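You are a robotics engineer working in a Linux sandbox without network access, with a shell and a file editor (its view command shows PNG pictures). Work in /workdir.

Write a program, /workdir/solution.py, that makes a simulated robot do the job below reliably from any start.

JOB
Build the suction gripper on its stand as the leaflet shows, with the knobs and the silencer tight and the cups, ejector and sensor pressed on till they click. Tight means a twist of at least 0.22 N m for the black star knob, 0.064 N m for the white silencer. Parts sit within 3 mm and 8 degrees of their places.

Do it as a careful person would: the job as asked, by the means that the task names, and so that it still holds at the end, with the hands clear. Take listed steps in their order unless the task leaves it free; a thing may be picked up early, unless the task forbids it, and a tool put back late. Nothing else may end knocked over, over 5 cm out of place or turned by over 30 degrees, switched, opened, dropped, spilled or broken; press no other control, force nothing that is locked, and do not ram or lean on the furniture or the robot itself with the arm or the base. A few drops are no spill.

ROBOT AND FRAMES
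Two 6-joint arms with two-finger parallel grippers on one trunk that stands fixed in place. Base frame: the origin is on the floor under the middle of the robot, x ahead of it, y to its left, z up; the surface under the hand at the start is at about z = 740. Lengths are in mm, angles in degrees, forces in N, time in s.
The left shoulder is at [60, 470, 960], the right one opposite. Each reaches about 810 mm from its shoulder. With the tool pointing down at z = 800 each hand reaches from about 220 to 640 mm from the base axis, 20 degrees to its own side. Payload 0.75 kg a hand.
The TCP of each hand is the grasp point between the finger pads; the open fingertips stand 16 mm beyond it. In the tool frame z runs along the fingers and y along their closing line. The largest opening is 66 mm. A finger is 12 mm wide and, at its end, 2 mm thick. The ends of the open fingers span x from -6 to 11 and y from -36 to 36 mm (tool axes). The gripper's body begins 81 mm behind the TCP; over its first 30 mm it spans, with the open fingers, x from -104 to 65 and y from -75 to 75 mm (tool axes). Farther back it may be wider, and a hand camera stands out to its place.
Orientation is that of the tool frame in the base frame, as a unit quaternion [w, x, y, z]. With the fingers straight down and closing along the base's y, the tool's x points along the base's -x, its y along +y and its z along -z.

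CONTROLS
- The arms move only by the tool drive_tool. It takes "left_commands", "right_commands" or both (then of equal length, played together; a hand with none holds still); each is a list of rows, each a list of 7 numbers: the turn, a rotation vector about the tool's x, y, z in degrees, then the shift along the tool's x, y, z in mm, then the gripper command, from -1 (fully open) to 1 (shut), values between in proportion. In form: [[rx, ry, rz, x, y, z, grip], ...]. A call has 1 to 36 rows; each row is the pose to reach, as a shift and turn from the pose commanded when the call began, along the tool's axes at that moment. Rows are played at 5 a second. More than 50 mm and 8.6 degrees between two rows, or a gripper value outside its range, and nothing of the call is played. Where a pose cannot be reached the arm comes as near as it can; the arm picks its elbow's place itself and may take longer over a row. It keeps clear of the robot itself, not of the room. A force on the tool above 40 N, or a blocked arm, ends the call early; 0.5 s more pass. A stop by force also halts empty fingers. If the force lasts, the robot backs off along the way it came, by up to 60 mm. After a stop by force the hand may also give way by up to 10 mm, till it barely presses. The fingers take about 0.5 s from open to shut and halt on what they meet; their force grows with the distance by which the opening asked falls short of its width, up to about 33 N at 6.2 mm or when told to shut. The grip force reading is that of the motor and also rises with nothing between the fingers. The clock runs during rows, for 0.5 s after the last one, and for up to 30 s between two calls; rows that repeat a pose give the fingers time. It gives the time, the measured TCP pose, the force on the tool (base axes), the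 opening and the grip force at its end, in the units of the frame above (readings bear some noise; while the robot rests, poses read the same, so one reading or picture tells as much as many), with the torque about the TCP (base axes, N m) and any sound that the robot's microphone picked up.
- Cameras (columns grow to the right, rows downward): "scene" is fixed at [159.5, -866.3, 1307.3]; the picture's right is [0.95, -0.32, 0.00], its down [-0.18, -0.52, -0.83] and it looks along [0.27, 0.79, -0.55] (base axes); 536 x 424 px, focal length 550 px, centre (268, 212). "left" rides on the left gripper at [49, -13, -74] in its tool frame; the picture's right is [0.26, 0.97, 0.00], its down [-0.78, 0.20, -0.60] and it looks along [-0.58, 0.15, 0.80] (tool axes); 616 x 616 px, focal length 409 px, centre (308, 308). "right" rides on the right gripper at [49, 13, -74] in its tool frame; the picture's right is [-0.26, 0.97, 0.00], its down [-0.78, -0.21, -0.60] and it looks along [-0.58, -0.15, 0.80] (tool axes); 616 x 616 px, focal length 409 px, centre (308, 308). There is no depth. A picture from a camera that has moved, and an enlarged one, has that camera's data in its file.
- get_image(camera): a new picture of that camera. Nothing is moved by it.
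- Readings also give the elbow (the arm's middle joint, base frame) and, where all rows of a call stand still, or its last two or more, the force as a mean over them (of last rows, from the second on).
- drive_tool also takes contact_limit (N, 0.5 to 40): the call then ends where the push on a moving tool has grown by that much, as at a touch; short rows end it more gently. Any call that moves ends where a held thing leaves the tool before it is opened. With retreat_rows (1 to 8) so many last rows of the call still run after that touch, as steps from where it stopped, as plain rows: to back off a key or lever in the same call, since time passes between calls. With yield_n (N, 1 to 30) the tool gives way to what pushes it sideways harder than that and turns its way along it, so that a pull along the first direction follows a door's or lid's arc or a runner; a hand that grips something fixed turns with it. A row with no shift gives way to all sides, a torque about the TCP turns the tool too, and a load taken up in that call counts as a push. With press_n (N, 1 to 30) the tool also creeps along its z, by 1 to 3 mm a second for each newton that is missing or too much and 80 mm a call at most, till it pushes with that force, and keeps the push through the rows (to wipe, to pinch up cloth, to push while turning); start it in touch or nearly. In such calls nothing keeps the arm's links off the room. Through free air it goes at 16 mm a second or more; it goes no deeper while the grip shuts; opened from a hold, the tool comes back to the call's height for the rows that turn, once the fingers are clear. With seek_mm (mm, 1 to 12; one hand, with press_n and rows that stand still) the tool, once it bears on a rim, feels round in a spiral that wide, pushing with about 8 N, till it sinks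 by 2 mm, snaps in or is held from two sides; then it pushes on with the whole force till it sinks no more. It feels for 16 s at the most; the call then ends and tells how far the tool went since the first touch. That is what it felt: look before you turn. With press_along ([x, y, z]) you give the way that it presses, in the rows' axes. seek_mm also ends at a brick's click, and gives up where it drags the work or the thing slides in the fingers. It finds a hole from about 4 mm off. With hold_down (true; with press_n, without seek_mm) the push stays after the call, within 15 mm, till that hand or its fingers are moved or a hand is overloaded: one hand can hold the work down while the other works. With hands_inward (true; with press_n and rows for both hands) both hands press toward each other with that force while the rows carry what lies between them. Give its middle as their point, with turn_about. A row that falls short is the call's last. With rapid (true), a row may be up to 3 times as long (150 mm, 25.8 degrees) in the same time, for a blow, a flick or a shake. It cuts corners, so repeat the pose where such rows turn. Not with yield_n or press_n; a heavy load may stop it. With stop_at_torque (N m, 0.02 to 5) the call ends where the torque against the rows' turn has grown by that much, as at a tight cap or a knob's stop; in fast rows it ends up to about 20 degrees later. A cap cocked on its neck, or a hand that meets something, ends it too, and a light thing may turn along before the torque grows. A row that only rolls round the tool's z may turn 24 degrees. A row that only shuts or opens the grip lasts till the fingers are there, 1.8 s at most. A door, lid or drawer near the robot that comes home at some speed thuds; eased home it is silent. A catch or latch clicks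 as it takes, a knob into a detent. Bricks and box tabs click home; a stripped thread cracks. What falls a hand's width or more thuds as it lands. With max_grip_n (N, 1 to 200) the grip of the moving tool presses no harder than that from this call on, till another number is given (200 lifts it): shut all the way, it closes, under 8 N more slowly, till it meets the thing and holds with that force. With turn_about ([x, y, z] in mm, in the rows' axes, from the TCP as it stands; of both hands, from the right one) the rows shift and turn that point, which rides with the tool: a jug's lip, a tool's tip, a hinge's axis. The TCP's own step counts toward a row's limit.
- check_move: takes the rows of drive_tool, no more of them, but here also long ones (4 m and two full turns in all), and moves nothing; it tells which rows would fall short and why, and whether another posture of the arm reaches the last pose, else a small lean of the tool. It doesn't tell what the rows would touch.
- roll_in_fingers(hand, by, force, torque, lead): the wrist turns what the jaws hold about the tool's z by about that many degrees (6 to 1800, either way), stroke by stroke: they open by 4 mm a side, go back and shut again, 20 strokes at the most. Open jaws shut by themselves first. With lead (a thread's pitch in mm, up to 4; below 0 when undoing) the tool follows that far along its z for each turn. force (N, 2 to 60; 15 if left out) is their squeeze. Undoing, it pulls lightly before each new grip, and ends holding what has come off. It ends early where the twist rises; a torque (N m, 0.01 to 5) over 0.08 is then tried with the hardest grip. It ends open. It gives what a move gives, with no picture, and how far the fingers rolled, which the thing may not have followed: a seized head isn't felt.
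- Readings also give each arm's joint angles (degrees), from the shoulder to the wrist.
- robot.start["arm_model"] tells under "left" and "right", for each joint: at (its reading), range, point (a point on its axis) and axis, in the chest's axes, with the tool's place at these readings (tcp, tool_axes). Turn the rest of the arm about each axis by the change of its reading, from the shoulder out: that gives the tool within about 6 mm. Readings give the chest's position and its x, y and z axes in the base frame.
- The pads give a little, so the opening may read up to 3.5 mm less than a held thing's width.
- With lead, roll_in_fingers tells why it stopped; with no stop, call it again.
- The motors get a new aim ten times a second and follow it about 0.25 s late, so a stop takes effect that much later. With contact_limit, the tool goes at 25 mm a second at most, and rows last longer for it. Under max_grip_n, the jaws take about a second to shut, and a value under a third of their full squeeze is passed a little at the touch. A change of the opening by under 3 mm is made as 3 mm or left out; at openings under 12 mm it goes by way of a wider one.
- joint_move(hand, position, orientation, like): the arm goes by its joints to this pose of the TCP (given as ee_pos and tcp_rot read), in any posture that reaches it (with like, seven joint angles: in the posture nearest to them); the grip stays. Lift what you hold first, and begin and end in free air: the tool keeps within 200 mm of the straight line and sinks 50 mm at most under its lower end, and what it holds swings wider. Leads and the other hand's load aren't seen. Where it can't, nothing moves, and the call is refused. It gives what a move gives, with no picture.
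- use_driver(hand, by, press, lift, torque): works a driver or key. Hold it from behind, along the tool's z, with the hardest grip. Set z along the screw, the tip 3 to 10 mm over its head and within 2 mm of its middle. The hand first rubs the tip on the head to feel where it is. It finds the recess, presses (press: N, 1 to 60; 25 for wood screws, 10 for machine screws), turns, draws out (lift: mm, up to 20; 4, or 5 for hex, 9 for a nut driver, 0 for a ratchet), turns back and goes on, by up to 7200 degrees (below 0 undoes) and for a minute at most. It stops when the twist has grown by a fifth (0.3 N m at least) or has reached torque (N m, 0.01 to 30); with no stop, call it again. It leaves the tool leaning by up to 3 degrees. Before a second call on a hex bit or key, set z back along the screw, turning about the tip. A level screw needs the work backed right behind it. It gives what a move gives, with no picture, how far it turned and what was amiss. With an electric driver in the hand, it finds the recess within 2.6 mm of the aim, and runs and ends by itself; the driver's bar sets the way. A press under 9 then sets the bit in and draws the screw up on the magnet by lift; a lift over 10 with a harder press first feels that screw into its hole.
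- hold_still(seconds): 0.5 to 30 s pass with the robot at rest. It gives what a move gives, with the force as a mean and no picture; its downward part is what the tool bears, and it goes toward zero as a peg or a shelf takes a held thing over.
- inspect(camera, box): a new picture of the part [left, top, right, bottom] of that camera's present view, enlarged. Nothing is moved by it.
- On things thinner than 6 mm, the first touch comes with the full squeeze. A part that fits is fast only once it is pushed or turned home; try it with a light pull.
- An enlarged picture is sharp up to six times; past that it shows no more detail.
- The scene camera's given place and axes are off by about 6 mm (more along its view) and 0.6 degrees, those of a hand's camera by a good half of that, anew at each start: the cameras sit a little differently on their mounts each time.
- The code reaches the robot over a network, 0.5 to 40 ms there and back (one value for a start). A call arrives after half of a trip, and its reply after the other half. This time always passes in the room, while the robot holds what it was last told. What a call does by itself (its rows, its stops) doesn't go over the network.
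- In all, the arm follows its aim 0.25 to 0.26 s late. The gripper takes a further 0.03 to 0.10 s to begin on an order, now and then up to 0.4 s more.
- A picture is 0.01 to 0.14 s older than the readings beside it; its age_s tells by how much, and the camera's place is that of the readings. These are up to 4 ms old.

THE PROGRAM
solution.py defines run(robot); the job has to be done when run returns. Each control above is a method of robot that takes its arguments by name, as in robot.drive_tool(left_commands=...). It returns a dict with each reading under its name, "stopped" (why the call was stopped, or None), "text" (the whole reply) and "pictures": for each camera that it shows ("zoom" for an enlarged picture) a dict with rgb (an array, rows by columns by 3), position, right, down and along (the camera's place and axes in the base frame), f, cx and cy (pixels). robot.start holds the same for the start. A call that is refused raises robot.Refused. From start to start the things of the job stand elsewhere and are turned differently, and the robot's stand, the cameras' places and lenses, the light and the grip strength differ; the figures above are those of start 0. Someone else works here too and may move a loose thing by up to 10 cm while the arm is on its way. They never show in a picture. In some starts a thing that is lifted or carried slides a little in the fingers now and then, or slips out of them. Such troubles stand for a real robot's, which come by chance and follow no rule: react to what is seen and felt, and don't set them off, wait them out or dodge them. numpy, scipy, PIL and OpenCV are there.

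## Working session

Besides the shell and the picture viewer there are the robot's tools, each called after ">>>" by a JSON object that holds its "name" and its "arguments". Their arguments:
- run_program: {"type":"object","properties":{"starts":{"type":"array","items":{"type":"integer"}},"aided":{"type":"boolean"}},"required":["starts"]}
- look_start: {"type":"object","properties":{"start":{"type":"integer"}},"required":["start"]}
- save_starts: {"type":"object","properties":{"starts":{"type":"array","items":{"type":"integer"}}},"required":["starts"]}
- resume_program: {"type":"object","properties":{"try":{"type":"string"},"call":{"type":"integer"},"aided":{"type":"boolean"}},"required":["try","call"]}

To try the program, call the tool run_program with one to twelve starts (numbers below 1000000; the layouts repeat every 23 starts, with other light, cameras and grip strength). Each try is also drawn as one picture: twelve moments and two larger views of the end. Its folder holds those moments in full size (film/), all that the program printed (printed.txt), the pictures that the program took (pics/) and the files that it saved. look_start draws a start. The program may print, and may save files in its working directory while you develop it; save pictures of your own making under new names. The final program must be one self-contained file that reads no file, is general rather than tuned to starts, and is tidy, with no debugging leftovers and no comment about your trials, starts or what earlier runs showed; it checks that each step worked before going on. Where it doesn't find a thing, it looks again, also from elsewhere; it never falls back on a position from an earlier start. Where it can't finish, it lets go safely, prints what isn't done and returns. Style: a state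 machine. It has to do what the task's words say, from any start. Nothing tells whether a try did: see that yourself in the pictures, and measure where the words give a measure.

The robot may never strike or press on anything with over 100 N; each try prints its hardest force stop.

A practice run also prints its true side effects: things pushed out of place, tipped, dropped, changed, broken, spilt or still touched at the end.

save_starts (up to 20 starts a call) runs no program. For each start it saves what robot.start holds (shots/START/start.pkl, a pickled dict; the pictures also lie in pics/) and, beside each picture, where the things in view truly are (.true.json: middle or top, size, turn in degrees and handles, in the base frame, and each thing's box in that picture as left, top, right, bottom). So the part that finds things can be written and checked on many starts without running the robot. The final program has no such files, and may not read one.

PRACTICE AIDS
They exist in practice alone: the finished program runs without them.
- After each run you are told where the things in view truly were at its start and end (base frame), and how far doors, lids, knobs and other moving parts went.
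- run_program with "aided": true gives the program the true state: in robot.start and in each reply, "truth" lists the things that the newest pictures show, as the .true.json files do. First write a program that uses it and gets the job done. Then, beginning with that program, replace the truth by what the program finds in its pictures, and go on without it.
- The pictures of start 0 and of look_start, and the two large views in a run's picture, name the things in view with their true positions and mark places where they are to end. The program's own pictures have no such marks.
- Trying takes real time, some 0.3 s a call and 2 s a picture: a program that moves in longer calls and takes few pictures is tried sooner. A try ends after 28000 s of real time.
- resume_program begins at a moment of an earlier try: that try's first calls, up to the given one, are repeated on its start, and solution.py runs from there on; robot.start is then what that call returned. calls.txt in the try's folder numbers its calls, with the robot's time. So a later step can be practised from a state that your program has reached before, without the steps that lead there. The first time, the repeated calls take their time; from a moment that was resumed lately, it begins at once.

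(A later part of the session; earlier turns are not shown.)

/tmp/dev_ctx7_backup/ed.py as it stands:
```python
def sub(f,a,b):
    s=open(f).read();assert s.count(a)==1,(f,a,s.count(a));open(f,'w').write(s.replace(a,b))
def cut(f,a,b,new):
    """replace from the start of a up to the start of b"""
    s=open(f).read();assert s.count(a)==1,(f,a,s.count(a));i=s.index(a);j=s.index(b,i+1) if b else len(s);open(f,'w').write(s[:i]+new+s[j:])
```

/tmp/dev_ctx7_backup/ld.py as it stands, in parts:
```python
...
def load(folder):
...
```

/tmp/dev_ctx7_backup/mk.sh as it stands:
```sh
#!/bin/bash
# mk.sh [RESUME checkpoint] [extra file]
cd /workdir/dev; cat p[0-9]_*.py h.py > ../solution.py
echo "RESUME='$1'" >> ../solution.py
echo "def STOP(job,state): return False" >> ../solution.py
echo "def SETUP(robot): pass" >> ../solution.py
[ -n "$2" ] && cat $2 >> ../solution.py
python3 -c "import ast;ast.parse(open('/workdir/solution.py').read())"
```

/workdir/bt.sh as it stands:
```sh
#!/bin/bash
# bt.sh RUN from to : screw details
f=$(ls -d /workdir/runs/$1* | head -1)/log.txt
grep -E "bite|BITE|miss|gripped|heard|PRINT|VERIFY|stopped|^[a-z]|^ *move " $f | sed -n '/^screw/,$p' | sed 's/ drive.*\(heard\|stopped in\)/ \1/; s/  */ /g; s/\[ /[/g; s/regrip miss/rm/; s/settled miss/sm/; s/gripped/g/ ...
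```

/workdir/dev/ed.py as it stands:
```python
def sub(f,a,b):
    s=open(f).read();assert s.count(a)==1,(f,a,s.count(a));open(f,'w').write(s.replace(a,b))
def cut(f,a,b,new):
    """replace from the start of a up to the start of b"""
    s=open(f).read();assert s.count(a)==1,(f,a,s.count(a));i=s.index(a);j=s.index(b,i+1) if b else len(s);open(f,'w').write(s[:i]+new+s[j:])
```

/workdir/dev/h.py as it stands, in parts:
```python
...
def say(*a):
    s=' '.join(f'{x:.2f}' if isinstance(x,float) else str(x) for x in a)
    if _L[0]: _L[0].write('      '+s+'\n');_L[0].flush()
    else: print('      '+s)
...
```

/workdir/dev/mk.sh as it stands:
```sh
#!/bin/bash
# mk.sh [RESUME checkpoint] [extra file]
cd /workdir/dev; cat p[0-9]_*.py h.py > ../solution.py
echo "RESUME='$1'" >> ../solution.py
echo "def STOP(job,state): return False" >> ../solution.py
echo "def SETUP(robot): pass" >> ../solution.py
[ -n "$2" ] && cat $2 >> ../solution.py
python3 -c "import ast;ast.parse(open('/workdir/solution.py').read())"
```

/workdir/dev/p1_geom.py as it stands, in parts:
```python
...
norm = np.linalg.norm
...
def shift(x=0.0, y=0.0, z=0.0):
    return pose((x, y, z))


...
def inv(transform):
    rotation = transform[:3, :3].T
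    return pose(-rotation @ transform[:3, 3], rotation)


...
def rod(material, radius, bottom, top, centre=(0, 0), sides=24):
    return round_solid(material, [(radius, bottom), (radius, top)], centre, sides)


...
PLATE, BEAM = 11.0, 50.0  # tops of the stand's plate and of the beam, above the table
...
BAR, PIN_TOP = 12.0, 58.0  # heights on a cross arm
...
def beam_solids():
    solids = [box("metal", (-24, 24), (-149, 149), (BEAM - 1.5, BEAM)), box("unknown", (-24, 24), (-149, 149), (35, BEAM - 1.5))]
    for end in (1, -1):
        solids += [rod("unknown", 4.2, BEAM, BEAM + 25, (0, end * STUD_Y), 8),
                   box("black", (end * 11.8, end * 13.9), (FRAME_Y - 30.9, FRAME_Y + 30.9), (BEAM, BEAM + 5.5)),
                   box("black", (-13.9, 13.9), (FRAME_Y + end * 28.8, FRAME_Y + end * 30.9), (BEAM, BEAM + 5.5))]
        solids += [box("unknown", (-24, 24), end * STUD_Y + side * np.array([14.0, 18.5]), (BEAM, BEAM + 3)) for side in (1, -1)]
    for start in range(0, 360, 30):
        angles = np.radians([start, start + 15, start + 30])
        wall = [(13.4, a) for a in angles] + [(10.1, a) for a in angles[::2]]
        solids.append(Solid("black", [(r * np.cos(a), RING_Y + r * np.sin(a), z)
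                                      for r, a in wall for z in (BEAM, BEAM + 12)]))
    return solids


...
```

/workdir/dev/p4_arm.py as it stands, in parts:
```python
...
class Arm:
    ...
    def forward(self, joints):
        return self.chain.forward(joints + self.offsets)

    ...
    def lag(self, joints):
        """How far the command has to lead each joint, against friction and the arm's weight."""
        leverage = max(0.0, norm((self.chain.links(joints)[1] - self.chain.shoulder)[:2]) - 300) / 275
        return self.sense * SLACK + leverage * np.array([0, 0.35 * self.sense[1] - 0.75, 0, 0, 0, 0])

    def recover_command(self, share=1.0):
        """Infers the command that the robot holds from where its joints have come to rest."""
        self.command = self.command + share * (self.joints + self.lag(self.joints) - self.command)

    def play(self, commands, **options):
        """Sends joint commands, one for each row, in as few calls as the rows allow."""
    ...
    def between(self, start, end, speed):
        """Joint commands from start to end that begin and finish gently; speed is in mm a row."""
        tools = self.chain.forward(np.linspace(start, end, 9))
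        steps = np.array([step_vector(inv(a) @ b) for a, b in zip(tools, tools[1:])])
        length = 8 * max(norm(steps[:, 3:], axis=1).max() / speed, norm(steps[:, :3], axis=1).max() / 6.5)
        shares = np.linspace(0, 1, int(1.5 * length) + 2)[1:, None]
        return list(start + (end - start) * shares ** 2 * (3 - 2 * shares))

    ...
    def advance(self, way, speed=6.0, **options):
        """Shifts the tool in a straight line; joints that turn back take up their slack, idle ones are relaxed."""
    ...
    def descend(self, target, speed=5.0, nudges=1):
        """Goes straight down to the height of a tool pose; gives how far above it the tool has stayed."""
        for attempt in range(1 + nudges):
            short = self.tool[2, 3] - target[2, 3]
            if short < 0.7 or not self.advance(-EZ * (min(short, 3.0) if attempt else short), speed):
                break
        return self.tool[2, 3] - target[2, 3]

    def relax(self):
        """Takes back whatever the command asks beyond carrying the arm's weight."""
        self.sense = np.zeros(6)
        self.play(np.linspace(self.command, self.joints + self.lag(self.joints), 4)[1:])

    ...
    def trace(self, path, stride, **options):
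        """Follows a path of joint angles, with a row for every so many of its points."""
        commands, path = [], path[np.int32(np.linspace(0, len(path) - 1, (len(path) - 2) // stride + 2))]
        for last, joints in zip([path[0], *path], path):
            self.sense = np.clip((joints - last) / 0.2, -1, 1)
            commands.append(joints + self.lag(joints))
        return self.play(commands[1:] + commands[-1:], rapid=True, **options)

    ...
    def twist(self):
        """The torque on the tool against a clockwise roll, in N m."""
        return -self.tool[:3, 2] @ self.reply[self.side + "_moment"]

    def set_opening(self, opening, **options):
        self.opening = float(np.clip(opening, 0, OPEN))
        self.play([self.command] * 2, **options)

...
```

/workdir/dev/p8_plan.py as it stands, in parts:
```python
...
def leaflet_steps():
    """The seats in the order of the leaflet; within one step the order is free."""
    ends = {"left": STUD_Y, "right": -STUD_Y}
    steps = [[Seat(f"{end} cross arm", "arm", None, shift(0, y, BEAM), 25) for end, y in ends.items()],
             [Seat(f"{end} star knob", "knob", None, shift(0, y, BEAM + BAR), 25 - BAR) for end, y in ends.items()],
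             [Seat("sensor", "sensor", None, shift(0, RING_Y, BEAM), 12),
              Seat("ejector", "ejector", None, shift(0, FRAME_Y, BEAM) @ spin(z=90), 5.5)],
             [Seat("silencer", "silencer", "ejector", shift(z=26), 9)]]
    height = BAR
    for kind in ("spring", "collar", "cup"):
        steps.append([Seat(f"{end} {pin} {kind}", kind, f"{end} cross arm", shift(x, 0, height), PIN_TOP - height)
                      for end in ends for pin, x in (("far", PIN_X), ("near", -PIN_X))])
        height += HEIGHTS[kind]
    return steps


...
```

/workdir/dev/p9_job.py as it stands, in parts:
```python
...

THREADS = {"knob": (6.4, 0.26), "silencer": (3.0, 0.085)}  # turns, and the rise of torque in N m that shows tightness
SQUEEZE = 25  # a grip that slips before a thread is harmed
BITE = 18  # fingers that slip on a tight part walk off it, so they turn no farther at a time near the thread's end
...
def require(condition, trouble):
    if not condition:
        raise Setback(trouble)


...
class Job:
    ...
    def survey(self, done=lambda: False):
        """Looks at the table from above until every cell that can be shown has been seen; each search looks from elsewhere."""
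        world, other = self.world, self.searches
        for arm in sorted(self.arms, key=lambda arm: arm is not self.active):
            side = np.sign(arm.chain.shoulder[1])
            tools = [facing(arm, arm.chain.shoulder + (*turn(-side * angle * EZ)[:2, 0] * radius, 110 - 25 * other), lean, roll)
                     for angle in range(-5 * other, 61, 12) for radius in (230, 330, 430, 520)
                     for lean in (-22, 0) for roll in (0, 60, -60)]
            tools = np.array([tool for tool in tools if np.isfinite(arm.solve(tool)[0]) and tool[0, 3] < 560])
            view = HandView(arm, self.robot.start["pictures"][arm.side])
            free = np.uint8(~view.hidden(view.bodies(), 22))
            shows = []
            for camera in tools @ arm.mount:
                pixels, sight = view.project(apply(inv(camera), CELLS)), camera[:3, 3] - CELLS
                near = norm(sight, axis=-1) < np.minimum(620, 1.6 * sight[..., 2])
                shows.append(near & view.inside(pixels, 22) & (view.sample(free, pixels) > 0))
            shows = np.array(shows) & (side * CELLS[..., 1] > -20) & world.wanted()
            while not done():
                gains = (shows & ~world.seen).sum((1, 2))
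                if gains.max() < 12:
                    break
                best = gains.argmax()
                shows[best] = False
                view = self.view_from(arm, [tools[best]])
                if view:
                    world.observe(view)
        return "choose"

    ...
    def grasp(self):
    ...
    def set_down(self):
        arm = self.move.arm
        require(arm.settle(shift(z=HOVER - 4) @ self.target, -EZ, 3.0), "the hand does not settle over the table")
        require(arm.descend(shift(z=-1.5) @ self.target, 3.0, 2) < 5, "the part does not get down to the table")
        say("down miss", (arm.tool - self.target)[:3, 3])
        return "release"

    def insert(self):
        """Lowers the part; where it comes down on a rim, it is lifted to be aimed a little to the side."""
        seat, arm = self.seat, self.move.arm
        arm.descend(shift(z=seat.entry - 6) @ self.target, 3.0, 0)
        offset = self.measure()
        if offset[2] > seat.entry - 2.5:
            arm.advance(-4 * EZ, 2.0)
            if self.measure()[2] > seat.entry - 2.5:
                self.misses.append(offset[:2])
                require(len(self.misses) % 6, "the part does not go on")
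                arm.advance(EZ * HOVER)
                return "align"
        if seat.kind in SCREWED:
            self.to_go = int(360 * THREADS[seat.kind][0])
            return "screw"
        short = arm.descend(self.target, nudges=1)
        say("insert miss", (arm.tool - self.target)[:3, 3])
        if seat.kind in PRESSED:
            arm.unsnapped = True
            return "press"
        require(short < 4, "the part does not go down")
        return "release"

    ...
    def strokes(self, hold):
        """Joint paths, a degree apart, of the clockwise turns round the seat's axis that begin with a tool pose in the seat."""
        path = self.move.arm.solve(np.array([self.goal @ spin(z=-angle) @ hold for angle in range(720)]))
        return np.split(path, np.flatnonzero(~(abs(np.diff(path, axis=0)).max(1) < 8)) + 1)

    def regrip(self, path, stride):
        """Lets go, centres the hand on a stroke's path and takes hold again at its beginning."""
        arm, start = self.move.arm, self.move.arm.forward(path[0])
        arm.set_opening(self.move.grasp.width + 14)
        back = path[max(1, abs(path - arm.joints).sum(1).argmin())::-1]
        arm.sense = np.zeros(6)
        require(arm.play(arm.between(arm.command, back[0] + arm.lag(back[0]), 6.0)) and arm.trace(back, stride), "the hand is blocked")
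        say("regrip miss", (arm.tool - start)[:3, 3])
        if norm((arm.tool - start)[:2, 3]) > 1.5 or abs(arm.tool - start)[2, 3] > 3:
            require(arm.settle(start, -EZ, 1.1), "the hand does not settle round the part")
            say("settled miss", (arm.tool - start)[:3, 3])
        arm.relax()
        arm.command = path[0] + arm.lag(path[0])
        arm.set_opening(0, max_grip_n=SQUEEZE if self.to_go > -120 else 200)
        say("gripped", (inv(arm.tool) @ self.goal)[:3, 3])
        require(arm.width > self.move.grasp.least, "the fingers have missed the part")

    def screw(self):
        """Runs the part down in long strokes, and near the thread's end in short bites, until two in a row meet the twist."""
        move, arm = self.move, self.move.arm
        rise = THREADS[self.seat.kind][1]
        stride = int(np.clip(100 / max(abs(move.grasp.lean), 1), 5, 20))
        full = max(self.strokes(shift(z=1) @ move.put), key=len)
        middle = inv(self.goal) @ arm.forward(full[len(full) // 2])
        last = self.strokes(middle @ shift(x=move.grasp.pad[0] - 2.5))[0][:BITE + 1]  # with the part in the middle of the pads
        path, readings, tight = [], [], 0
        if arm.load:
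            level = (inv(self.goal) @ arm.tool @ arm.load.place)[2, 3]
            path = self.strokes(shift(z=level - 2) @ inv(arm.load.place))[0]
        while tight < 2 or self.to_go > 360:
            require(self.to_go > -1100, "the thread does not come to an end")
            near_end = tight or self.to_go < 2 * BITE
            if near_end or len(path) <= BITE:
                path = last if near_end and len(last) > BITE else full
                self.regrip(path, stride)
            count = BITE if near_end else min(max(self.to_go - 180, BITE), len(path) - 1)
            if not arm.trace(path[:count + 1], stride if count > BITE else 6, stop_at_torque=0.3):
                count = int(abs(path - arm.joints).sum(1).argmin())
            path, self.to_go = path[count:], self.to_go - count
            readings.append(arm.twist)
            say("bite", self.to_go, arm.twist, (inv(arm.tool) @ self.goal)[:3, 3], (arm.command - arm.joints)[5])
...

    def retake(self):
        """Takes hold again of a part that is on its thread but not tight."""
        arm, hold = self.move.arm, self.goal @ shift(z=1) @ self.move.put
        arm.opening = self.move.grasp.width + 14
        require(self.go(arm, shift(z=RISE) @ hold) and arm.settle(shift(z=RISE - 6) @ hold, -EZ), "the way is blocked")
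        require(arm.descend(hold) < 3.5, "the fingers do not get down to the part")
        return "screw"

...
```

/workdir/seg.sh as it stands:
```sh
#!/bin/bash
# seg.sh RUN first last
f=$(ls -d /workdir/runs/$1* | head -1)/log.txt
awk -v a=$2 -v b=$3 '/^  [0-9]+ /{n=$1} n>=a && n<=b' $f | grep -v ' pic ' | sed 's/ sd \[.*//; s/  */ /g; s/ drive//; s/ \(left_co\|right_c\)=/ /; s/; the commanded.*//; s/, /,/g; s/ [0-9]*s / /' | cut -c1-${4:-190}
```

View /workdir/m.png

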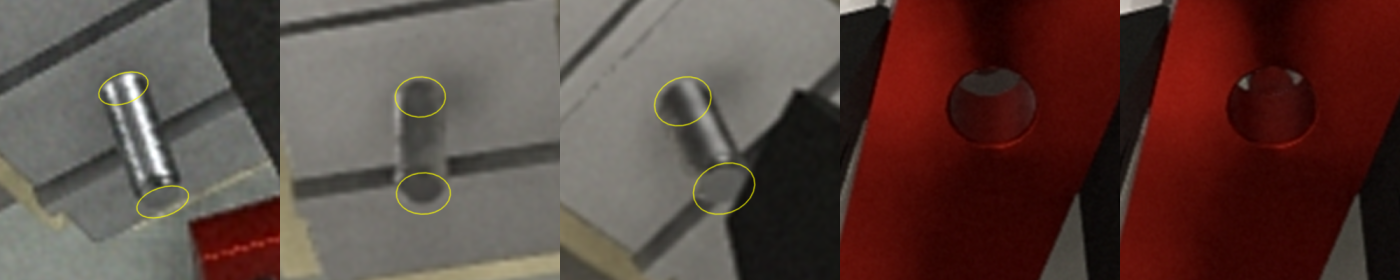

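```bash
cd /workdir/dev; cat > /tmp/e.py <<'E'
import sys;sys.path.insert(0,'/workdir/dev')
from ed import *
sub('p1_geom.py','rod("unknown", 4.2, BEAM, BEAM + 25,','rod("unknown", 4.2, BEAM, BEAM + 22,')
f='p8_plan.py'
sub(f,'shift(0, y, BEAM), 25)','shift(0, y, BEAM), 22)')
sub(f,'shift(0, y, BEAM + BAR), 25 - BAR)','shift(0, y, BEAM + BAR), 11.5)')
f='p9_job.py'
sub(f,'"knob": (6.4, 0.26)','"knob": (6.1, 0.26)')
cut(f,'''    def regrip(self''','''    def retake''','''    def regrip(self, path, stride):
        """Lets go, centres the hand on a stroke's path and takes hold again at its beginning."""
        arm, start = self.move.arm, self.move.arm.forward(path[0])
        arm.set_opening(self.move.grasp.width + 14)
        back = path[max(1, abs(path - arm.joints).sum(1).argmin())::-1]
        arm.sense = np.zeros(6)
        require(arm.play(arm.between(arm.command, back[0] + arm.lag(back[0]), 6.0)) and arm.trace(back, stride), "the hand is blocked")
        say("regrip miss", (arm.tool - start)[:3, 3])
        for _ in range(3):
            miss = (arm.tool - start)[:3, 3]
            if norm(miss * (1, 1, 0.6)) > 1.6:
                arm.advance(-miss)
                arm.recover_command(0.7 * (abs(arm.sense) == 1))
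                say("settled miss", (arm.tool - start)[:3, 3])
        require(norm((arm.tool - start)[:3, 3]) < 4.5, "the hand does not settle round the part")
        arm.relax()
        arm.set_opening(0, max_grip_n=SQUEEZE if self.to_go > -120 else 200)
        say("gripped", (inv(arm.tool) @ self.goal)[:3, 3])
        require(arm.width > self.move.grasp.least, "the fingers have missed the part")

    def screw(self):
        """Runs the part down in long strokes, and near the thread's end in short bites, until two in a row meet the twist."""
        move, arm = self.move, self.move.arm
        rise = THREADS[self.seat.kind][1]
        stride = int(np.clip(100 / max(abs(move.grasp.lean), 1), 5, 20))
        full = max(self.strokes(shift(z=1) @ move.put), key=len)
        middle = inv(self.goal) @ arm.forward(full[len(full) // 2])
        last = self.strokes(middle @ shift(x=move.grasp.pad[0] - 2.5))[0][:BITE + 1]  # with the part in the middle of the pads
        path, readings, tight = [], [], 0
        if arm.load:
            level = (inv(self.goal) @ arm.tool @ arm.load.place)[2, 3]
            path = self.strokes(shift(z=level - 2) @ inv(arm.load.place))[0]
        while tight < 2:
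            require(self.to_go > -700, "the thread does not come to an end")
            near_end = tight or self.to_go < 2 * BITE
            if near_end or len(path) <= BITE:
                path = last if near_end and len(last) > BITE else full
                self.regrip(path, stride)
            count = BITE if near_end else min(max(self.to_go - 126, BITE), len(path) - 1)
            if count <= BITE:
                arm.trace(path[:count + 1], 6)
                readings.append(arm.twist)
                tight = tight + 1 if arm.twist > min(np.median(readings), 0.15) + rise else 0
            elif not arm.trace(path[:count + 1], stride, stop_at_torque=0.3):
                count = max(BITE, int(abs(path - arm.joints).sum(1).argmin()))
                path = []
            path, self.to_go = path[count:], self.to_go - count
            say("bite", self.to_go, arm.twist, (inv(arm.tool) @ self.goal)[:3, 3], (arm.command - arm.joints)[5])
            require(arm.width > move.grasp.least, "the fingers have slipped off the part")
        self.to_go = None
        return "thumb" if arm.unsnapped else "release"

''')
sub(f,'''        require(arm.descend(shift(z=-1.5) @ self.target, 3.0, 2) < 5, "the part does not get down to the table")
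''','''        arm.descend(shift(z=-1.5) @ self.target, 3.0, 1)
''')
sub(f,'''        require(short < 4, "the part does not go down")
''','''        require(short < 9, "the part does not go down")
''')
E
python3 /tmp/e.py; ./mk.sh /workdir/runs/034_start13/ck_104_insert.pkl x4.py; ls ../runs/034_start13/ | grep "ck_\(9\|10\|11\)._"; ../seg.sh 034_start15 1 86 | grep -c . ; grep -n "^[a-z]" ../runs/034_start15/log.txt | head -5; ../seg.sh 034_start15 38 84 | cut -c1-60 | tr '\n' ' ' | cut -c1-1500
```

```text
ck_102_insert.pkl
ck_104_screw.pkl
ck_90_grasp.pkl
ck_97_align.pkl
50
1:locate_stand  @0
4:calibrate  @2
34:survey  @31
89:choose  @85
90:approach left cross arm @85
 38 r 14 p[288.2,-470.3,1069.0] F[-6.7,1.46,-4.36] M[-0.09,-  40 r 17 p[281.7,-423.2,1068.9] F[7.23,0.17,2.75] M[0.01,0.0  42 r 22 p[263.8,-379.5,1069.6] F[0.13,-0.34,-0.26] M[0.07,-  44 r 19 p[270.4,-376.1,1067.5] F[-6.0,-2.71,-4.02] M[0.04,-  46 r 10 p[264.0,-378.6,1068.3] F[5.6,1.56,3.55] M[-0.03,0.1  48 r 11 p[359.5,-335.4,1070.7] F[-8.57,-3.76,-4.57] M[0.05,  50 r 27 p[173.0,-274.5,1065.3] F[4.3,6.19,3.08] M[-0.09,-0.  52 r 11 p[244.5,-337.4,1071.1] F[-1.74,-0.02,-4.7] M[0.16,-  54 r 20 p[244.3,-337.0,1068.2] F[5.26,3.13,2.68] M[-0.05,0.  56 r 9 p[324.6,-279.0,1070.9] F[-8.0,-4.7,-4.71] M[-0.02,-0  58 r 10 p[213.2,-300.7,1067.5] F[5.8,4.53,3.18] M[-0.07,0.0  60 r 11 p[210.9,-302.2,1068.3] F[5.05,3.19,3.94] M[-0.04,0.  62 r 11 p[277.8,-226.4,1070.3] F[-6.48,-6.79,-4.92] M[0.05,  64 r 10 p[172.6,-274.2,1066.8] F[4.36,5.74,3.31] M[-0.09,-0  66 r 9 p[223.8,-184.9,1069.3] F[-5.29,-7.39,-4.52] M[0.15,-  68 r 26 p[267.0,-379.1,1070.4] F[5.85,3.64,2.41] M[0.02,0.0  70 r 36 p[285.6,-469.1,1068.8] F[4.85,0.54,1.44] M[0.03,-0.  71 r 3 p[285.6,-469.1,1068.8] F[4.25,0.58,1.08] M[0.03,-0.0  73 r 10 p[379.8,-404.2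,1070.3] F[-8.74,-2.1,-4.64] M[0.07,-  75 r 28 p[212.1,-302.2,1067.6] F[5.57,5.36,2.88] M[-0.07,0.  77 r 18 p[172.6,-274.6,1067.3] F[3.38,4.77,3.52] M[0.03,-0.  79 r 14 p[286.0,-469.2,1079.4] F[-5.13,1.69,-5.3] M[-0.03,-  80 l 11 p[392.7,462.7,1070.9] F[-8.27,0.8,-4.07] M[0.05,-0.  82 l 13 p[242.7,331.5,1067.3] F[6.15,-2.78,2.61] M[-0.06,0.  84 l 14 p[285.9,419.0,1073.3] F[-2.
```

```bash
cd /workdir/dev; python3 - <<'E'
from ed import *
f='p9_job.py'
sub(f,'''            while not done():
                gains = (shows & ~world.seen).sum((1, 2))''','''            tries = np.zeros(world.seen.shape, int)
            while not done():
                gains = (shows & ~world.seen & (tries < 3)).sum((1, 2))''')
sub(f,'''                shows[best] = False
''','''                tries += shows[best]
                shows[best] = False
''')
E
cat > x7.py <<'E'
PATIENCE=3
def STOP(job,state): return len(job.world.fitted)>=3
E
./mk.sh /workdir/runs/034_start13/ck_102_insert.pkl x7.py
```

```text
(no output)
```

>>> {"name": "resume_program", "arguments": {"try": "034_start13", "call": 102, "aided": true}}

```text
start 13: the program ran to its end; ended at 411 s after 102 calls; force stops 0; side effects: none; picture: runs/035_start13/film.png
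truly, at the start (base frame, mm): green spring middle [555.0, -61.0, 751.0], turned 177.0 degrees; red cross arm middle [364.0, 299.0, 769.0], turned -83.0 degrees; red cross arm middle [346.0, -301.0, 769.0], turned -83.0 degrees; green spring middle [560.0, 162.0, 751.0], turned -12.0 degrees; green spring middle [623.0, 220.0, 751.0], turned 123.0 degrees; brass collar middle [532.0, 330.0, 746.0], turned -10.0 degrees; brass collar middle [653.0, -225.0, 746.0], turned 31.0 degrees; green spring middle [546.0, -105.0, 751.0], turned -16.0 degrees; brass collar middle [580.0, -195.0, 746.0], turned 64.0 degrees; blue suction cup middle [607.0, 355.0, 754.0], turned 32.0 degrees; blue suction cup middle [713.0, 348.0, 754.0], turned -66.0 degrees; black star knob middle [539.0, 68.0, 753.0], turned -69.0 degrees; blue suction cup middle [265.0, -169.0, 754.0], turned -162.0 degrees; blue suction cup middle [510.0, -248.0, 754.0], turned 146.0 degrees; grey vacuum ejector middle [464.0, 384.0, 751.0], turned 143.0 degrees; black star knob middle [515.0, -156.0, 753.0], turned -133.0 degrees
truly, at the end (base frame, mm): green spring middle [555.0, -61.0, 751.0], turned 177.0 degrees; red cross arm middle [401.0, 189.0, 819.0], turned -90.0 degrees; red cross arm middle [398.0, -31.0, 819.0], turned -91.0 degrees; green spring middle [560.0, 162.0, 751.0], turned -12.0 degrees; green spring middle [623.0, 220.0, 751.0], turned 123.0 degrees; brass collar middle [532.0, 330.0, 746.0], turned -10.0 degrees; brass collar middle [653.0, -225.0, 746.0], turned 31.0 degrees; green spring middle [546.0, -105.0, 751.0], turned -16.0 degrees; brass collar middle [580.0, -195.0, 746.0], turned 64.0 degrees; blue suction cup middle [607.0, 355.0, 754.0], turned 32.0 degrees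; blue suction cup middle [713.0, 348.0, 754.0], turned -66.0 degrees; black star knob middle [539.0, 68.0, 753.0], turned -69.0 degrees; blue suction cup middle [265.0, -169.0, 754.0], turned -162.0 degrees; blue suction cup middle [510.0, -248.0, 754.0], turned 146.0 degrees; grey vacuum ejector middle [464.0, 384.0, 751.0], turned 143.0 degrees; black star knob middle [399.0, -31.0, 815.0], turned -150.0 degrees
choose 204 3 cpu 2 MB 134
```

```bash
cd /workdir; ./bt.sh 035 1 40
```

```text
screw right star knob @104
b 2030 0.14 [-1.3 1.3 33.9] 0.38; rm [-0.8 0.7 6.4]; sm [1.8 -1.1 -4.6]; sm [-1.1 1. 0.3]; g [-0.9 1.3 29.3]
b 1687 0.14 [-1.4 1.4 28.1] 0.38; rm [0.2 0.2 1.2]; g [-0.4 0.7 27.3]
b 1344 0.08 [-0.1 1.3 26.6] 0.33; rm [-0.9 1.3 0. ]; g [-0.6 1.2 24.7]
b 1001 0.11 [-0.6 1.4 24.1] 0.20; rm [-0.4 0.1 -1.6]; g [-0.8 0.9 26. ]
b 658 0.15 [-0.8 1.2 25.3] 0.24; rm [-0.8 -0.8 -2.3]; sm [-0.2 -0.3 0.3]; g [-1.2 0.9 27.5]
b 315 0.14 [-1.6 1.1 26.5] 0.35; rm [0. 1.4 1.6]; sm [0.3 -2. -1.3]; sm [-0.2 0.4 0.8]; g [-1.7 1. 29.1]
b 126 0.12 [-0.2 -0.2 28.5] 0.78
b 108 0.14 [-0.5 -0.5 28.1] 0.40
b 90 0.14 [-0.9 -0.8 28.1] 0.31
b 72 0.16 [-1.3 -0.9 28.4] 0.53
b 54 0.16 [-1.9 -0.6 28.4] 0.46
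b 36 0.20 [-2.1 -0.3 28.1] 0.74
b 18 0.36 [-2.3 0.2 28.1] 1.18; rm [0.7 0.9 5.2]; sm [-0.8 0. -5.5]; sm [1.5 -2.7 0.5]; sm [-0.1 1.9 -0.1]; g [3.9 -0.4 28.9]
b 0 0.34 [4.8 -0.4 29. ] 0.88; rm [1. 1. 1.2]; g [3.8 -0.6 29.7]
b -18 0.60 [3.5 -1.3 29.7] 1.34; rm [0.1 2.1 2.5]; sm [1.2 -1.8 -2.7]; sm [-1.6 0.6 1.2]; sm [1.9 0.2 0. ]; g [2.9 -1.1 27.5]
b -36 0.62 [2.5 -1.2 27.4] 1.31;release right star knob @200;verify right star knob @203; VERIFY [-0.1 -0.1 30. -0.2 0.2 0.3]; PRINT choose 204 3 cpu 2 MB 134;
```

```bash
cd /workdir/dev; python3 - <<'E'
from ed import *
f='p9_job.py'
cut(f,'''        for _ in range(3):
            miss = (arm.tool - start)''','''        require(norm((arm.tool - start)[:3, 3]) < 4.5''','''        for _ in range(3):
            if norm((arm.tool - start)[:3, 3] * (1, 1, 0.6)) > 1.6:
                arm.nudge(path[0])
                say("settled miss", (arm.tool - start)[:3, 3])
''')
sub('p4_arm.py','''    def relax(self):''','''    def nudge(self, goal):
        """Brings the joints that have stayed short of nearby angles there, without a wind-up."""
        self.sense = np.clip((goal - self.joints) / 0.25, -1, 1)
        if self.play(np.linspace(self.command, goal + self.lag(goal), 3)[[1, 2, 2, 2]]):
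            self.recover_command(0.6 * (abs(self.sense) == 1))

    def relax(self):''')
E
./mk.sh "" x4.py
```

```text
(no output)
```

>>> {"name": "run_program", "arguments": {"starts": [9,11,12,13,15,18,0,1], "aided": true}}

```text
start 9: the program ran to its end; ended at 782 s after 390 calls; force stops 0; side effects: none; picture: runs/036_start9/film.png
truly, at the start (base frame, mm): green spring middle [484.0, 128.0, 751.0], turned -178.0 degrees; red cross arm middle [278.0, 315.0, 769.0], turned 76.0 degrees; red cross arm middle [372.0, -262.0, 769.0], turned 111.0 degrees; green spring middle [239.0, -110.0, 751.0], turned -141.0 degrees; brass collar middle [477.0, 244.0, 746.0], turned 43.0 degrees; brass collar middle [379.0, 196.0, 746.0], turned 49.0 degrees; brass collar middle [519.0, -215.0, 746.0], turned 126.0 degrees; green spring middle [492.0, 23.0, 751.0], turned -173.0 degrees; blue suction cup middle [441.0, 328.0, 754.0], turned 117.0 degrees; blue suction cup middle [524.0, 201.0, 754.0], turned -49.0 degrees; black star knob middle [482.0, -77.0, 753.0], turned -130.0 degrees; blue suction cup middle [548.0, -278.0, 754.0], turned 22.0 degrees; blue suction cup middle [369.0, -492.0, 754.0], turned 75.0 degrees; grey vacuum ejector middle [529.0, 351.0, 751.0], turned 162.0 degrees; black star knob middle [618.0, -261.0, 753.0], turned 76.0 degrees; white silencer middle [466.0, -341.0, 749.0], turned 104.0 degrees
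truly, at the end (base frame, mm): green spring middle [484.0, 128.0, 751.0], turned -178.0 degrees; red cross arm middle [350.0, 89.0, 819.0], turned 90.0 degrees; red cross arm middle [348.0, -131.0, 819.0], turned 91.0 degrees; green spring middle [217.0, 249.0, 751.0], turned 85.0 degrees; green spring middle [239.0, -110.0, 751.0], turned -141.0 degrees; brass collar middle [477.0, 244.0, 746.0], turned 43.0 degrees; brass collar middle [379.0, 196.0, 746.0], turned 49.0 degrees; brass collar middle [519.0, -215.0, 746.0], turned 126.0 degrees; green spring middle [492.0, 23.0, 751.0], turned -173.0 degrees; blue suction cup middle [441.0, 328.0, 754.0], turned 117.0 degrees; blue suction cup middle [524.0, 201.0, 754.0], turned -49.0 degrees; black star knob middle [349.0, -131.0, 815.0], turned -150.0 degrees; blue suction cup middle [548.0, -278.0, 754.0], turned 22.0 degrees; blue suction cup middle [369.0, -492.0, 754.0], turned 75.0 degrees; grey vacuum ejector middle [529.0, 351.0, 751.0], turned 162.0 degrees; black star knob middle [351.0, 89.0, 818.0], turned 174.0 degrees
left star knob, screw: the hand does not settle round the part
left star knob, screw: the hand does not settle round the part
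left star knob, screw: the hand does not settle round the part
left star knob, screw: the hand does not settle round the part
Not done: left star knob, sensor, ejector, silencer, left far spring, left near spring, right far spring, right near spring, left far collar, left near collar, right far collar, right near collar, left far cup, left near cup, right far cup, right near cup.
done 390 3 cpu 60 MB 353

start 11: the program ran to its end; ended at 608 s after 275 calls; force stops 0; side effects: sg arm0 is still touched; picture: runs/036_start11/film.png
truly, at the start (base frame, mm): green spring middle [496.0, 4.0, 751.0], turned -93.0 degrees; red cross arm middle [393.0, 444.0, 769.0], turned 160.0 degrees; red cross arm middle [410.0, -142.0, 769.0], turned 95.0 degrees; green spring middle [469.0, 328.0, 751.0], turned 158.0 degrees; green spring middle [502.0, 148.0, 751.0], turned 3.0 degrees; brass collar middle [538.0, 311.0, 746.0], turned 92.0 degrees; brass collar middle [678.0, 285.0, 746.0], turned 52.0 degrees; brass collar middle [244.0, 25.0, 746.0], turned -87.0 degrees; green spring middle [403.0, -337.0, 751.0], turned 142.0 degrees; brass collar middle [455.0, -208.0, 746.0], turned -84.0 degrees; blue suction cup middle [526.0, 588.0, 754.0], turned 100.0 degrees; blue suction cup middle [285.0, 379.0, 754.0], turned 14.0 degrees; black star knob middle [487.0, 222.0, 753.0], turned -138.0 degrees; blue suction cup middle [261.0, -180.0, 754.0], turned 74.0 degrees; blue suction cup middle [458.0, -277.0, 754.0], turned -57.0 degrees; grey vacuum ejector middle [522.0, 439.0, 751.0], turned -16.0 degrees
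truly, at the end (base frame, mm): green spring middle [496.0, 4.0, 751.0], turned -93.0 degrees; red cross arm middle [400.0, 442.0, 789.0], turned 159.0 degrees; red cross arm middle [410.0, -142.0, 769.0], turned 95.0 degrees; green spring middle [469.0, 328.0, 751.0], turned 158.0 degrees; green spring middle [502.0, 148.0, 751.0], turned 3.0 degrees; brass collar middle [538.0, 311.0, 746.0], turned 92.0 degrees; brass collar middle [531.0, -439.0, 746.0], turned 91.0 degrees; green spring middle [403.0, -337.0, 751.0], turned 142.0 degrees; brass collar middle [455.0, -208.0, 746.0], turned -84.0 degrees; blue suction cup middle [285.0, 379.0, 754.0], turned 14.0 degrees; black star knob middle [487.0, 222.0, 753.0], turned -138.0 degrees; blue suction cup middle [261.0, -180.0, 754.0], turned 74.0 degrees; blue suction cup middle [458.0, -277.0, 754.0], turned -57.0 degrees; grey vacuum ejector middle [522.0, 439.0, 751.0], turned -16.0 degrees; black star knob middle [519.0, 89.0, 753.0], turned -17.0 degrees; white silencer middle [330.0, -354.0, 749.0], turned -165.0 degrees
left cross arm, align: the part does not show in the fingers
left cross arm, align: the part does not show in the fingers
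left cross arm, align: the part does not show in the fingers
left cross arm, align: the part does not show in the fingers
left cross arm, align: the hand does not settle over the seat
left cross arm, align: the hand does not settle over the seat
left cross arm, set_down: the hand does not settle over the table
left cross arm, set_down: the hand does not settle over the table
Not done: left cross arm, right cross arm, left star knob, right star knob, sensor, ejector, silencer, left far spring, left near spring, right far spring, right near spring, left far collar, left near collar, right far collar, right near collar, left far cup, left near cup, right far cup, right near cup.
done 275 0 cpu 73 MB 355

start 12: the program ran to its end; ended at 414 s after 174 calls; force stops 0; side effects: sg arm1 is still touched; picture: runs/036_start12/film.png
truly, at the start (base frame, mm): green spring middle [621.0, 281.0, 751.0], turned 62.0 degrees; red cross arm middle [427.0, 269.0, 769.0], turned 132.0 degrees; red cross arm middle [308.0, -284.0, 769.0], turned -106.0 degrees; green spring middle [547.0, 431.0, 751.0], turned -83.0 degrees; green spring middle [502.0, -289.0, 751.0], turned 174.0 degrees; brass collar middle [577.0, 131.0, 746.0], turned -104.0 degrees; brass collar middle [511.0, 150.0, 746.0], turned 87.0 degrees; brass collar middle [608.0, -222.0, 746.0], turned 98.0 degrees; green spring middle [551.0, -108.0, 751.0], turned -159.0 degrees; brass collar middle [561.0, -64.0, 746.0], turned 167.0 degrees; blue suction cup middle [574.0, 351.0, 754.0], turned -40.0 degrees; black star knob middle [567.0, 186.0, 753.0], turned 124.0 degrees; blue suction cup middle [548.0, -315.0, 754.0], turned -156.0 degrees; grey vacuum ejector middle [253.0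, 226.0, 751.0], turned -10.0 degrees; black star knob middle [563.0, -258.0, 753.0], turned 176.0 degrees; white silencer middle [355.0, -366.0, 749.0], turned 127.0 degrees
truly, at the end (base frame, mm): green spring middle [621.0, 281.0, 751.0], turned 62.0 degrees; red cross arm middle [427.0, 269.0, 769.0], turned 132.0 degrees; red cross arm middle [296.0, -297.0, 769.0], turned -108.0 degrees; green spring middle [547.0, 431.0, 751.0], turned -83.0 degrees; green spring middle [502.0, -289.0, 751.0], turned 174.0 degrees; brass collar middle [577.0, 131.0, 746.0], turned -104.0 degrees; brass collar middle [511.0, 150.0, 746.0], turned 87.0 degrees; brass collar middle [608.0, -222.0, 746.0], turned 98.0 degrees; green spring middle [551.0, -108.0, 751.0], turned -159.0 degrees; brass collar middle [561.0, -64.0, 746.0], turned 167.0 degrees; blue suction cup middle [294.0, 389.0, 754.0], turned -98.0 degrees; blue suction cup middle [574.0, 351.0, 754.0], turned -40.0 degrees; black star knob middle [567.0, 186.0, 753.0], turned 124.0 degrees; blue suction cup middle [466.0, -414.0, 754.0], turned -22.0 degrees; blue suction cup middle [548.0, -315.0, 754.0], turned -156.0 degrees; grey vacuum ejector middle [253.0, 226.0, 751.0], turned -10.0 degrees
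right cross arm, align: the part does not show in the fingers
right cross arm, align: the part does not show in the fingers
right cross arm, align: the part does not show in the fingers
right cross arm, align: the hand does not settle over the seat
right cross arm, set_down: the hand does not settle over the table
right cross arm, set_down: the hand does not settle over the table
right cross arm, set_down: the hand does not settle over the table
right cross arm, set_down: the hand does not settle over the table
Not done: left cross arm, right cross arm, left star knob, right star knob, sensor, ejector, silencer, left far spring, left near spring, right far spring, right near spring, left far collar, left near collar, right far collar, right near collar, left far cup, left near cup, right far cup, right near cup.
done 174 0 cpu 57 MB 355

start 13: the program ran to its end; ended at 1933 s after 952 calls; force stops 0; side effects: sg cup0 is still touched; picture: runs/036_start13/film.png
truly, at the start (base frame, mm): green spring middle [555.0, -61.0, 751.0], turned 177.0 degrees; red cross arm middle [364.0, 299.0, 769.0], turned -83.0 degrees; red cross arm middle [346.0, -301.0, 769.0], turned -83.0 degrees; green spring middle [560.0, 162.0, 751.0], turned -12.0 degrees; green spring middle [623.0, 220.0, 751.0], turned 123.0 degrees; brass collar middle [532.0, 330.0, 746.0], turned -10.0 degrees; brass collar middle [653.0, -225.0, 746.0], turned 31.0 degrees; green spring middle [546.0, -105.0, 751.0], turned -16.0 degrees; brass collar middle [580.0, -195.0, 746.0], turned 64.0 degrees; blue suction cup middle [607.0, 355.0, 754.0], turned 32.0 degrees; blue suction cup middle [713.0, 348.0, 754.0], turned -66.0 degrees; black star knob middle [539.0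, 68.0, 753.0], turned -69.0 degrees; blue suction cup middle [265.0, -169.0, 754.0], turned -162.0 degrees; blue suction cup middle [510.0, -248.0, 754.0], turned 146.0 degrees; grey vacuum ejector middle [464.0, 384.0, 751.0], turned 143.0 degrees; black star knob middle [515.0, -156.0, 753.0], turned -133.0 degrees
truly, at the end (base frame, mm): red cross arm middle [398.0, 191.0, 819.0], turned -91.0 degrees; blue suction cup middle [607.0, 356.0, 757.0], turned 36.0 degrees; blue suction cup middle [713.0, 348.0, 754.0], turned -66.0 degrees; blue suction cup middle [265.0, -169.0, 754.0], turned -162.0 degrees; leaflet middle [747.0, 57.0, 873.0], turned -91.0 degrees
right near cup, insert: the part does not show in the fingers
right near cup, align: the part does not show in the fingers
right near cup, align: the part does not show in the fingers
left far cup, align: the part does not show in the fingers
left far cup, align: the part does not show in the fingers
left far cup, align: the part does not show in the fingers
left far cup, set_down: the hand does not settle over the table
left far cup, set_down: the hand does not settle over the table
left far cup, set_down: the hand does not settle over the table
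left far cup, set_down: the hand does not settle over the table
left far cup, set_down: the hand does not settle over the table
Not done: left far cup, left near cup, right far cup.
done 952 16 cpu 158 MB 358

start 15: the program ran to its end; ended at 280 s after 107 calls; force stops 0; side effects: none; picture: runs/036_start15/film.png
truly, at the start (base frame, mm): green spring middle [467.0, 178.0, 751.0], turned -21.0 degrees; red cross arm middle [416.0, 286.0, 769.0], turned -92.0 degrees; red cross arm middle [337.0, -380.0, 769.0], turned -106.0 degrees; green spring middle [460.0, 455.0, 751.0], turned -15.0 degrees; green spring middle [517.0, 42.0, 751.0], turned 36.0 degrees; brass collar middle [297.0, 364.0, 746.0], turned 62.0 degrees; brass collar middle [221.0, 326.0, 746.0], turned -88.0 degrees; brass collar middle [454.0, -235.0, 746.0], turned 120.0 degrees; green spring middle [257.0, -281.0, 751.0], turned -111.0 degrees; brass collar middle [324.0, -308.0, 746.0], turned 3.0 degrees; blue suction cup middle [302.0, 229.0, 754.0], turned 70.0 degrees; blue suction cup middle [230.0, 424.0, 754.0], turned 98.0 degrees; black star knob middle [499.0, -9.0, 753.0], turned -129.0 degrees; blue suction cup middle [458.0, -123.0, 754.0], turned -8.0 degrees; blue suction cup middle [585.0, -341.0, 754.0], turned 33.0 degrees; grey vacuum ejector middle [478.0, 124.0, 751.0], turned 19.0 degrees
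truly, at the end (base frame, mm): green spring middle [467.0, 178.0, 751.0], turned -21.0 degrees; red cross arm middle [349.0, 140.0, 819.0], turned -90.0 degrees; red cross arm middle [349.0, -80.0, 819.0], turned -90.0 degrees; green spring middle [517.0, 42.0, 751.0], turned 36.0 degrees; brass collar middle [297.0, 364.0, 746.0], turned 62.0 degrees; brass collar middle [221.0, 326.0, 746.0], turned -88.0 degrees; brass collar middle [454.0, -235.0, 746.0], turned 120.0 degrees; green spring middle [257.0, -281.0, 751.0], turned -111.0 degrees; brass collar middle [324.0, -308.0, 746.0], turned 3.0 degrees; blue suction cup middle [302.0, 229.0, 754.0], turned 70.0 degrees; blue suction cup middle [230.0, 424.0, 754.0], turned 98.0 degrees; black star knob middle [499.0, -9.0, 753.0], turned -129.0 degrees; blue suction cup middle [458.0, -123.0, 754.0], turned -8.0 degrees; blue suction cup middle [585.0, -341.0, 754.0], turned 33.0 degrees; grey vacuum ejector middle [478.0, 124.0, 751.0], turned 19.0 degrees; black star knob middle [233.0, 28.0, 753.0], turned -122.0 degrees
left star knob, approach: no grasp is within reach
left star knob, approach: no grasp is within reach
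left star knob, approach: no grasp is within reach
left star knob, approach: no grasp is within reach
Not done: left star knob, right star knob, sensor, ejector, silencer, left far spring, left near spring, right far spring, right near spring, left far collar, left near collar, right far collar, right near collar, left far cup, left near cup, right far cup, right near cup.
done 107 2 cpu 63 MB 357

start 18: the program ran to its end; ended at 549 s after 245 calls; force stops 0; side effects: sg arm1 is still touched; picture: runs/036_start18/film.png
truly, at the start (base frame, mm): red cross arm middle [372.0, 223.0, 769.0], turned -89.0 degrees; red cross arm middle [312.0, -245.0, 769.0], turned -116.0 degrees; green spring middle [579.0, 102.0, 751.0], turned 16.0 degrees; brass collar middle [487.0, 246.0, 746.0], turned 123.0 degrees; brass collar middle [341.0, 419.0, 746.0], turned -66.0 degrees; brass collar middle [532.0, -363.0, 746.0], turned 118.0 degrees; green spring middle [248.0, -475.0, 751.0], turned -143.0 degrees; brass collar middle [510.0, -126.0, 746.0], turned -81.0 degrees; blue suction cup middle [324.0, 289.0, 754.0], turned 56.0 degrees; blue suction cup middle [416.0, 300.0, 754.0], turned -131.0 degrees; black star knob middle [478.0, 305.0, 753.0], turned 31.0 degrees; blue suction cup middle [552.0, -430.0, 754.0], turned 155.0 degrees; blue suction cup middle [461.0, -382.0, 754.0], turned -130.0 degrees; grey vacuum ejector middle [527.0, 186.0, 751.0], turned 105.0 degrees; black star knob middle [526.0, -30.0, 753.0], turned -109.0 degrees; white silencer middle [518.0, -306.0, 749.0], turned -113.0 degrees
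truly, at the end (base frame, mm): red cross arm middle [399.0, 91.0, 819.0], turned -90.0 degrees; red cross arm middle [307.0, -250.0, 777.0], turned -118.0 degrees; green spring middle [579.0, 102.0, 751.0], turned 16.0 degrees; brass collar middle [532.0, -363.0, 746.0], turned 118.0 degrees; green spring middle [248.0, -475.0, 751.0], turned -143.0 degrees; brass collar middle [510.0, -126.0, 746.0], turned -81.0 degrees; blue suction cup middle [324.0, 289.0, 754.0], turned 56.0 degrees; blue suction cup middle [416.0, 300.0, 754.0], turned -131.0 degrees; black star knob middle [478.0, 305.0, 753.0], turned 31.0 degrees; blue suction cup middle [552.0, -430.0, 754.0], turned 155.0 degrees; blue suction cup middle [461.0, -382.0, 754.0], turned -130.0 degrees; grey vacuum ejector middle [527.0, 186.0, 751.0], turned 105.0 degrees; black star knob middle [526.0, -30.0, 753.0], turned -109.0 degrees; white silencer middle [518.0, -306.0, 749.0], turned -113.0 degrees; part sensor middle [312.0, -333.0, 749.0], turned -121.0 degrees; gripper beam middle [400.0, -20.0, 784.0], turned -90.0 degrees
right cross arm, align: the part does not show in the fingers
right cross arm, align: the part does not show in the fingers
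right cross arm, align: the part does not show in the fingers
right cross arm, align: the part does not show in the fingers
right cross arm, align: the part does not show in the fingers
right cross arm, set_down: the hand does not settle over the table
right cross arm, set_down: the hand does not settle over the table
right cross arm, set_down: the hand does not settle over the table
Not done: right cross arm, left star knob, right star knob, sensor, ejector, silencer, left far spring, left near spring, right far spring, right near spring, left far collar, left near collar, right far collar, right near collar, left far cup, left near cup, right far cup, right near cup.
done 245 1 cpu 65 MB 356

start 0: the program ran to its end; ended at 2012 s after 1005 calls; force stops 0; side effects: none; picture: runs/036_start0/film.png
truly, at the start (base frame, mm): green spring middle [282.0, 51.0, 751.0], turned 8.0 degrees; red cross arm middle [293.0, 291.0, 769.0], turned 178.0 degrees; red cross arm middle [439.0, -327.0, 769.0], turned 88.0 degrees; green spring middle [383.0, 207.0, 751.0], turned 109.0 degrees; green spring middle [352.0, -380.0, 751.0], turned -180.0 degrees; brass collar middle [672.0, 312.0, 746.0], turned -124.0 degrees; brass collar middle [404.0, 397.0, 746.0], turned -12.0 degrees; brass collar middle [458.0, -387.0, 746.0], turned -145.0 degrees; green spring middle [515.0, -47.0, 751.0], turned -8.0 degrees; brass collar middle [618.0, -192.0, 746.0], turned 17.0 degrees; blue suction cup middle [454.0, 236.0, 754.0], turned -178.0 degrees; blue suction cup middle [556.0, 267.0, 754.0], turned 123.0 degrees; black star knob middle [454.0, 178.0, 753.0], turned 115.0 degrees; blue suction cup middle [335.0, -439.0, 754.0], turned 33.0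 degrees; blue suction cup middle [280.0, -285.0, 754.0], turned 65.0 degrees; grey vacuum ejector middle [536.0, 193.0, 751.0], turned -45.0 degrees
truly, at the end (base frame, mm): green spring middle [334.0, 91.0, 813.0], turned 52.0 degrees; red cross arm middle [400.0, 90.0, 819.0], turned -91.0 degrees; red cross arm middle [399.0, -130.0, 819.0], turned 90.0 degrees; green spring middle [466.0, 90.0, 813.0], turned 109.0 degrees; green spring middle [333.0, -129.0, 813.0], turned -156.0 degrees; brass collar middle [466.0, 89.0, 830.0], turned -155.0 degrees; brass collar middle [334.0, 91.0, 830.0], turned -37.0 degrees; brass collar middle [332.0, -130.0, 830.0], turned -113.0 degrees; green spring middle [464.0, -131.0, 813.0], turned 27.0 degrees; brass collar middle [465.0, -130.0, 830.0], turned 49.0 degrees; blue suction cup middle [334.0, 91.0, 851.0], turned 1.0 degrees; blue suction cup middle [466.0, 89.0, 851.0], turned 86.0 degrees; black star knob middle [401.0, 90.0, 815.0], turned 105.0 degrees; blue suction cup middle [333.0, -129.0, 851.0], turned 74.0 degrees; blue suction cup middle [465.0, -130.0, 851.0], turned 69.0 degrees; grey vacuum ejector middle [400.0, 8.0, 808.0], turned -90.0 degrees
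ejector, set_down: the hand does not settle over the table
ejector, set_down: the hand does not settle over the table
ejector, align: the way is blocked
left far cup, align: the part does not show in the fingers
left far cup, align: the part does not show in the fingers
left far cup, align: the part does not show in the fingers
The suction gripper is built.
done 1005 19 cpu 177 MB 352

start 1: the program ran to its end; ended at 1402 s after 679 calls; force stops 0; side effects: none; picture: runs/036_start1/film.png
truly, at the start (base frame, mm): green spring middle [285.0, 169.0, 751.0], turned 162.0 degrees; red cross arm middle [453.0, 234.0, 769.0], turned -84.0 degrees; red cross arm middle [673.0, -339.0, 769.0], turned 19.0 degrees; green spring middle [435.0, 315.0, 751.0], turned -99.0 degrees; green spring middle [531.0, -185.0, 751.0], turned -34.0 degrees; brass collar middle [580.0, 102.0, 746.0], turned 146.0 degrees; brass collar middle [641.0, 405.0, 746.0], turned 83.0 degrees; brass collar middle [603.0, -423.0, 746.0], turned 96.0 degrees; green spring middle [608.0, 141.0, 751.0], turned 137.0 degrees; brass collar middle [513.0, -225.0, 746.0], turned 118.0 degrees; blue suction cup middle [476.0, 393.0, 754.0], turned -14.0 degrees; blue suction cup middle [450.0, 510.0, 754.0], turned -72.0 degrees; black star knob middle [597.0, 201.0, 753.0], turned 153.0 degrees; blue suction cup middle [327.0, -391.0, 754.0], turned 128.0 degrees; blue suction cup middle [351.0, -70.0, 754.0], turned 63.0 degrees; grey vacuum ejector middle [635.0, 271.0, 751.0], turned -78.0 degrees
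truly, at the end (base frame, mm): green spring middle [285.0, 169.0, 751.0], turned 162.0 degrees; red cross arm middle [450.0, 140.0, 819.0], turned -90.0 degrees; red cross arm middle [450.0, -80.0, 819.0], turned -91.0 degrees; green spring middle [531.0, -185.0, 751.0], turned -34.0 degrees; brass collar middle [289.0, 558.0, 746.0], turned 40.0 degrees; brass collar middle [603.0, -423.0, 746.0], turned 96.0 degrees; green spring middle [608.0, 141.0, 751.0], turned 137.0 degrees; brass collar middle [513.0, -225.0, 746.0], turned 118.0 degrees; blue suction cup middle [476.0, 393.0, 754.0], turned -14.0 degrees; blue suction cup middle [450.0, 510.0, 754.0], turned -72.0 degrees; black star knob middle [451.0, 139.0, 815.0], turned 111.0 degrees; blue suction cup middle [327.0, -391.0, 754.0], turned 128.0 degrees; blue suction cup middle [351.0, -70.0, 754.0], turned 63.0 degrees; grey vacuum ejector middle [451.0, 58.0, 807.0], turned -90.0 degrees; black star knob middle [451.0, -81.0, 815.0], turned -112.0 degrees; white silencer middle [451.0, 58.0, 833.0], turned -79.0 degrees
ejector, grasp: the part is not where it was
ejector, approach: the part is not where it was
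silencer, thumb: the part does not click
silencer, thumb: the part does not click
silencer, thumb: the part does not click
silencer, thumb: the part does not click
Not done: silencer, left far spring, left near spring, right far spring, right near spring, left far collar, left near collar, right far collar, right near collar, left far cup, left near cup, right far cup, right near cup.
done 679 6 cpu 128 MB 352
```

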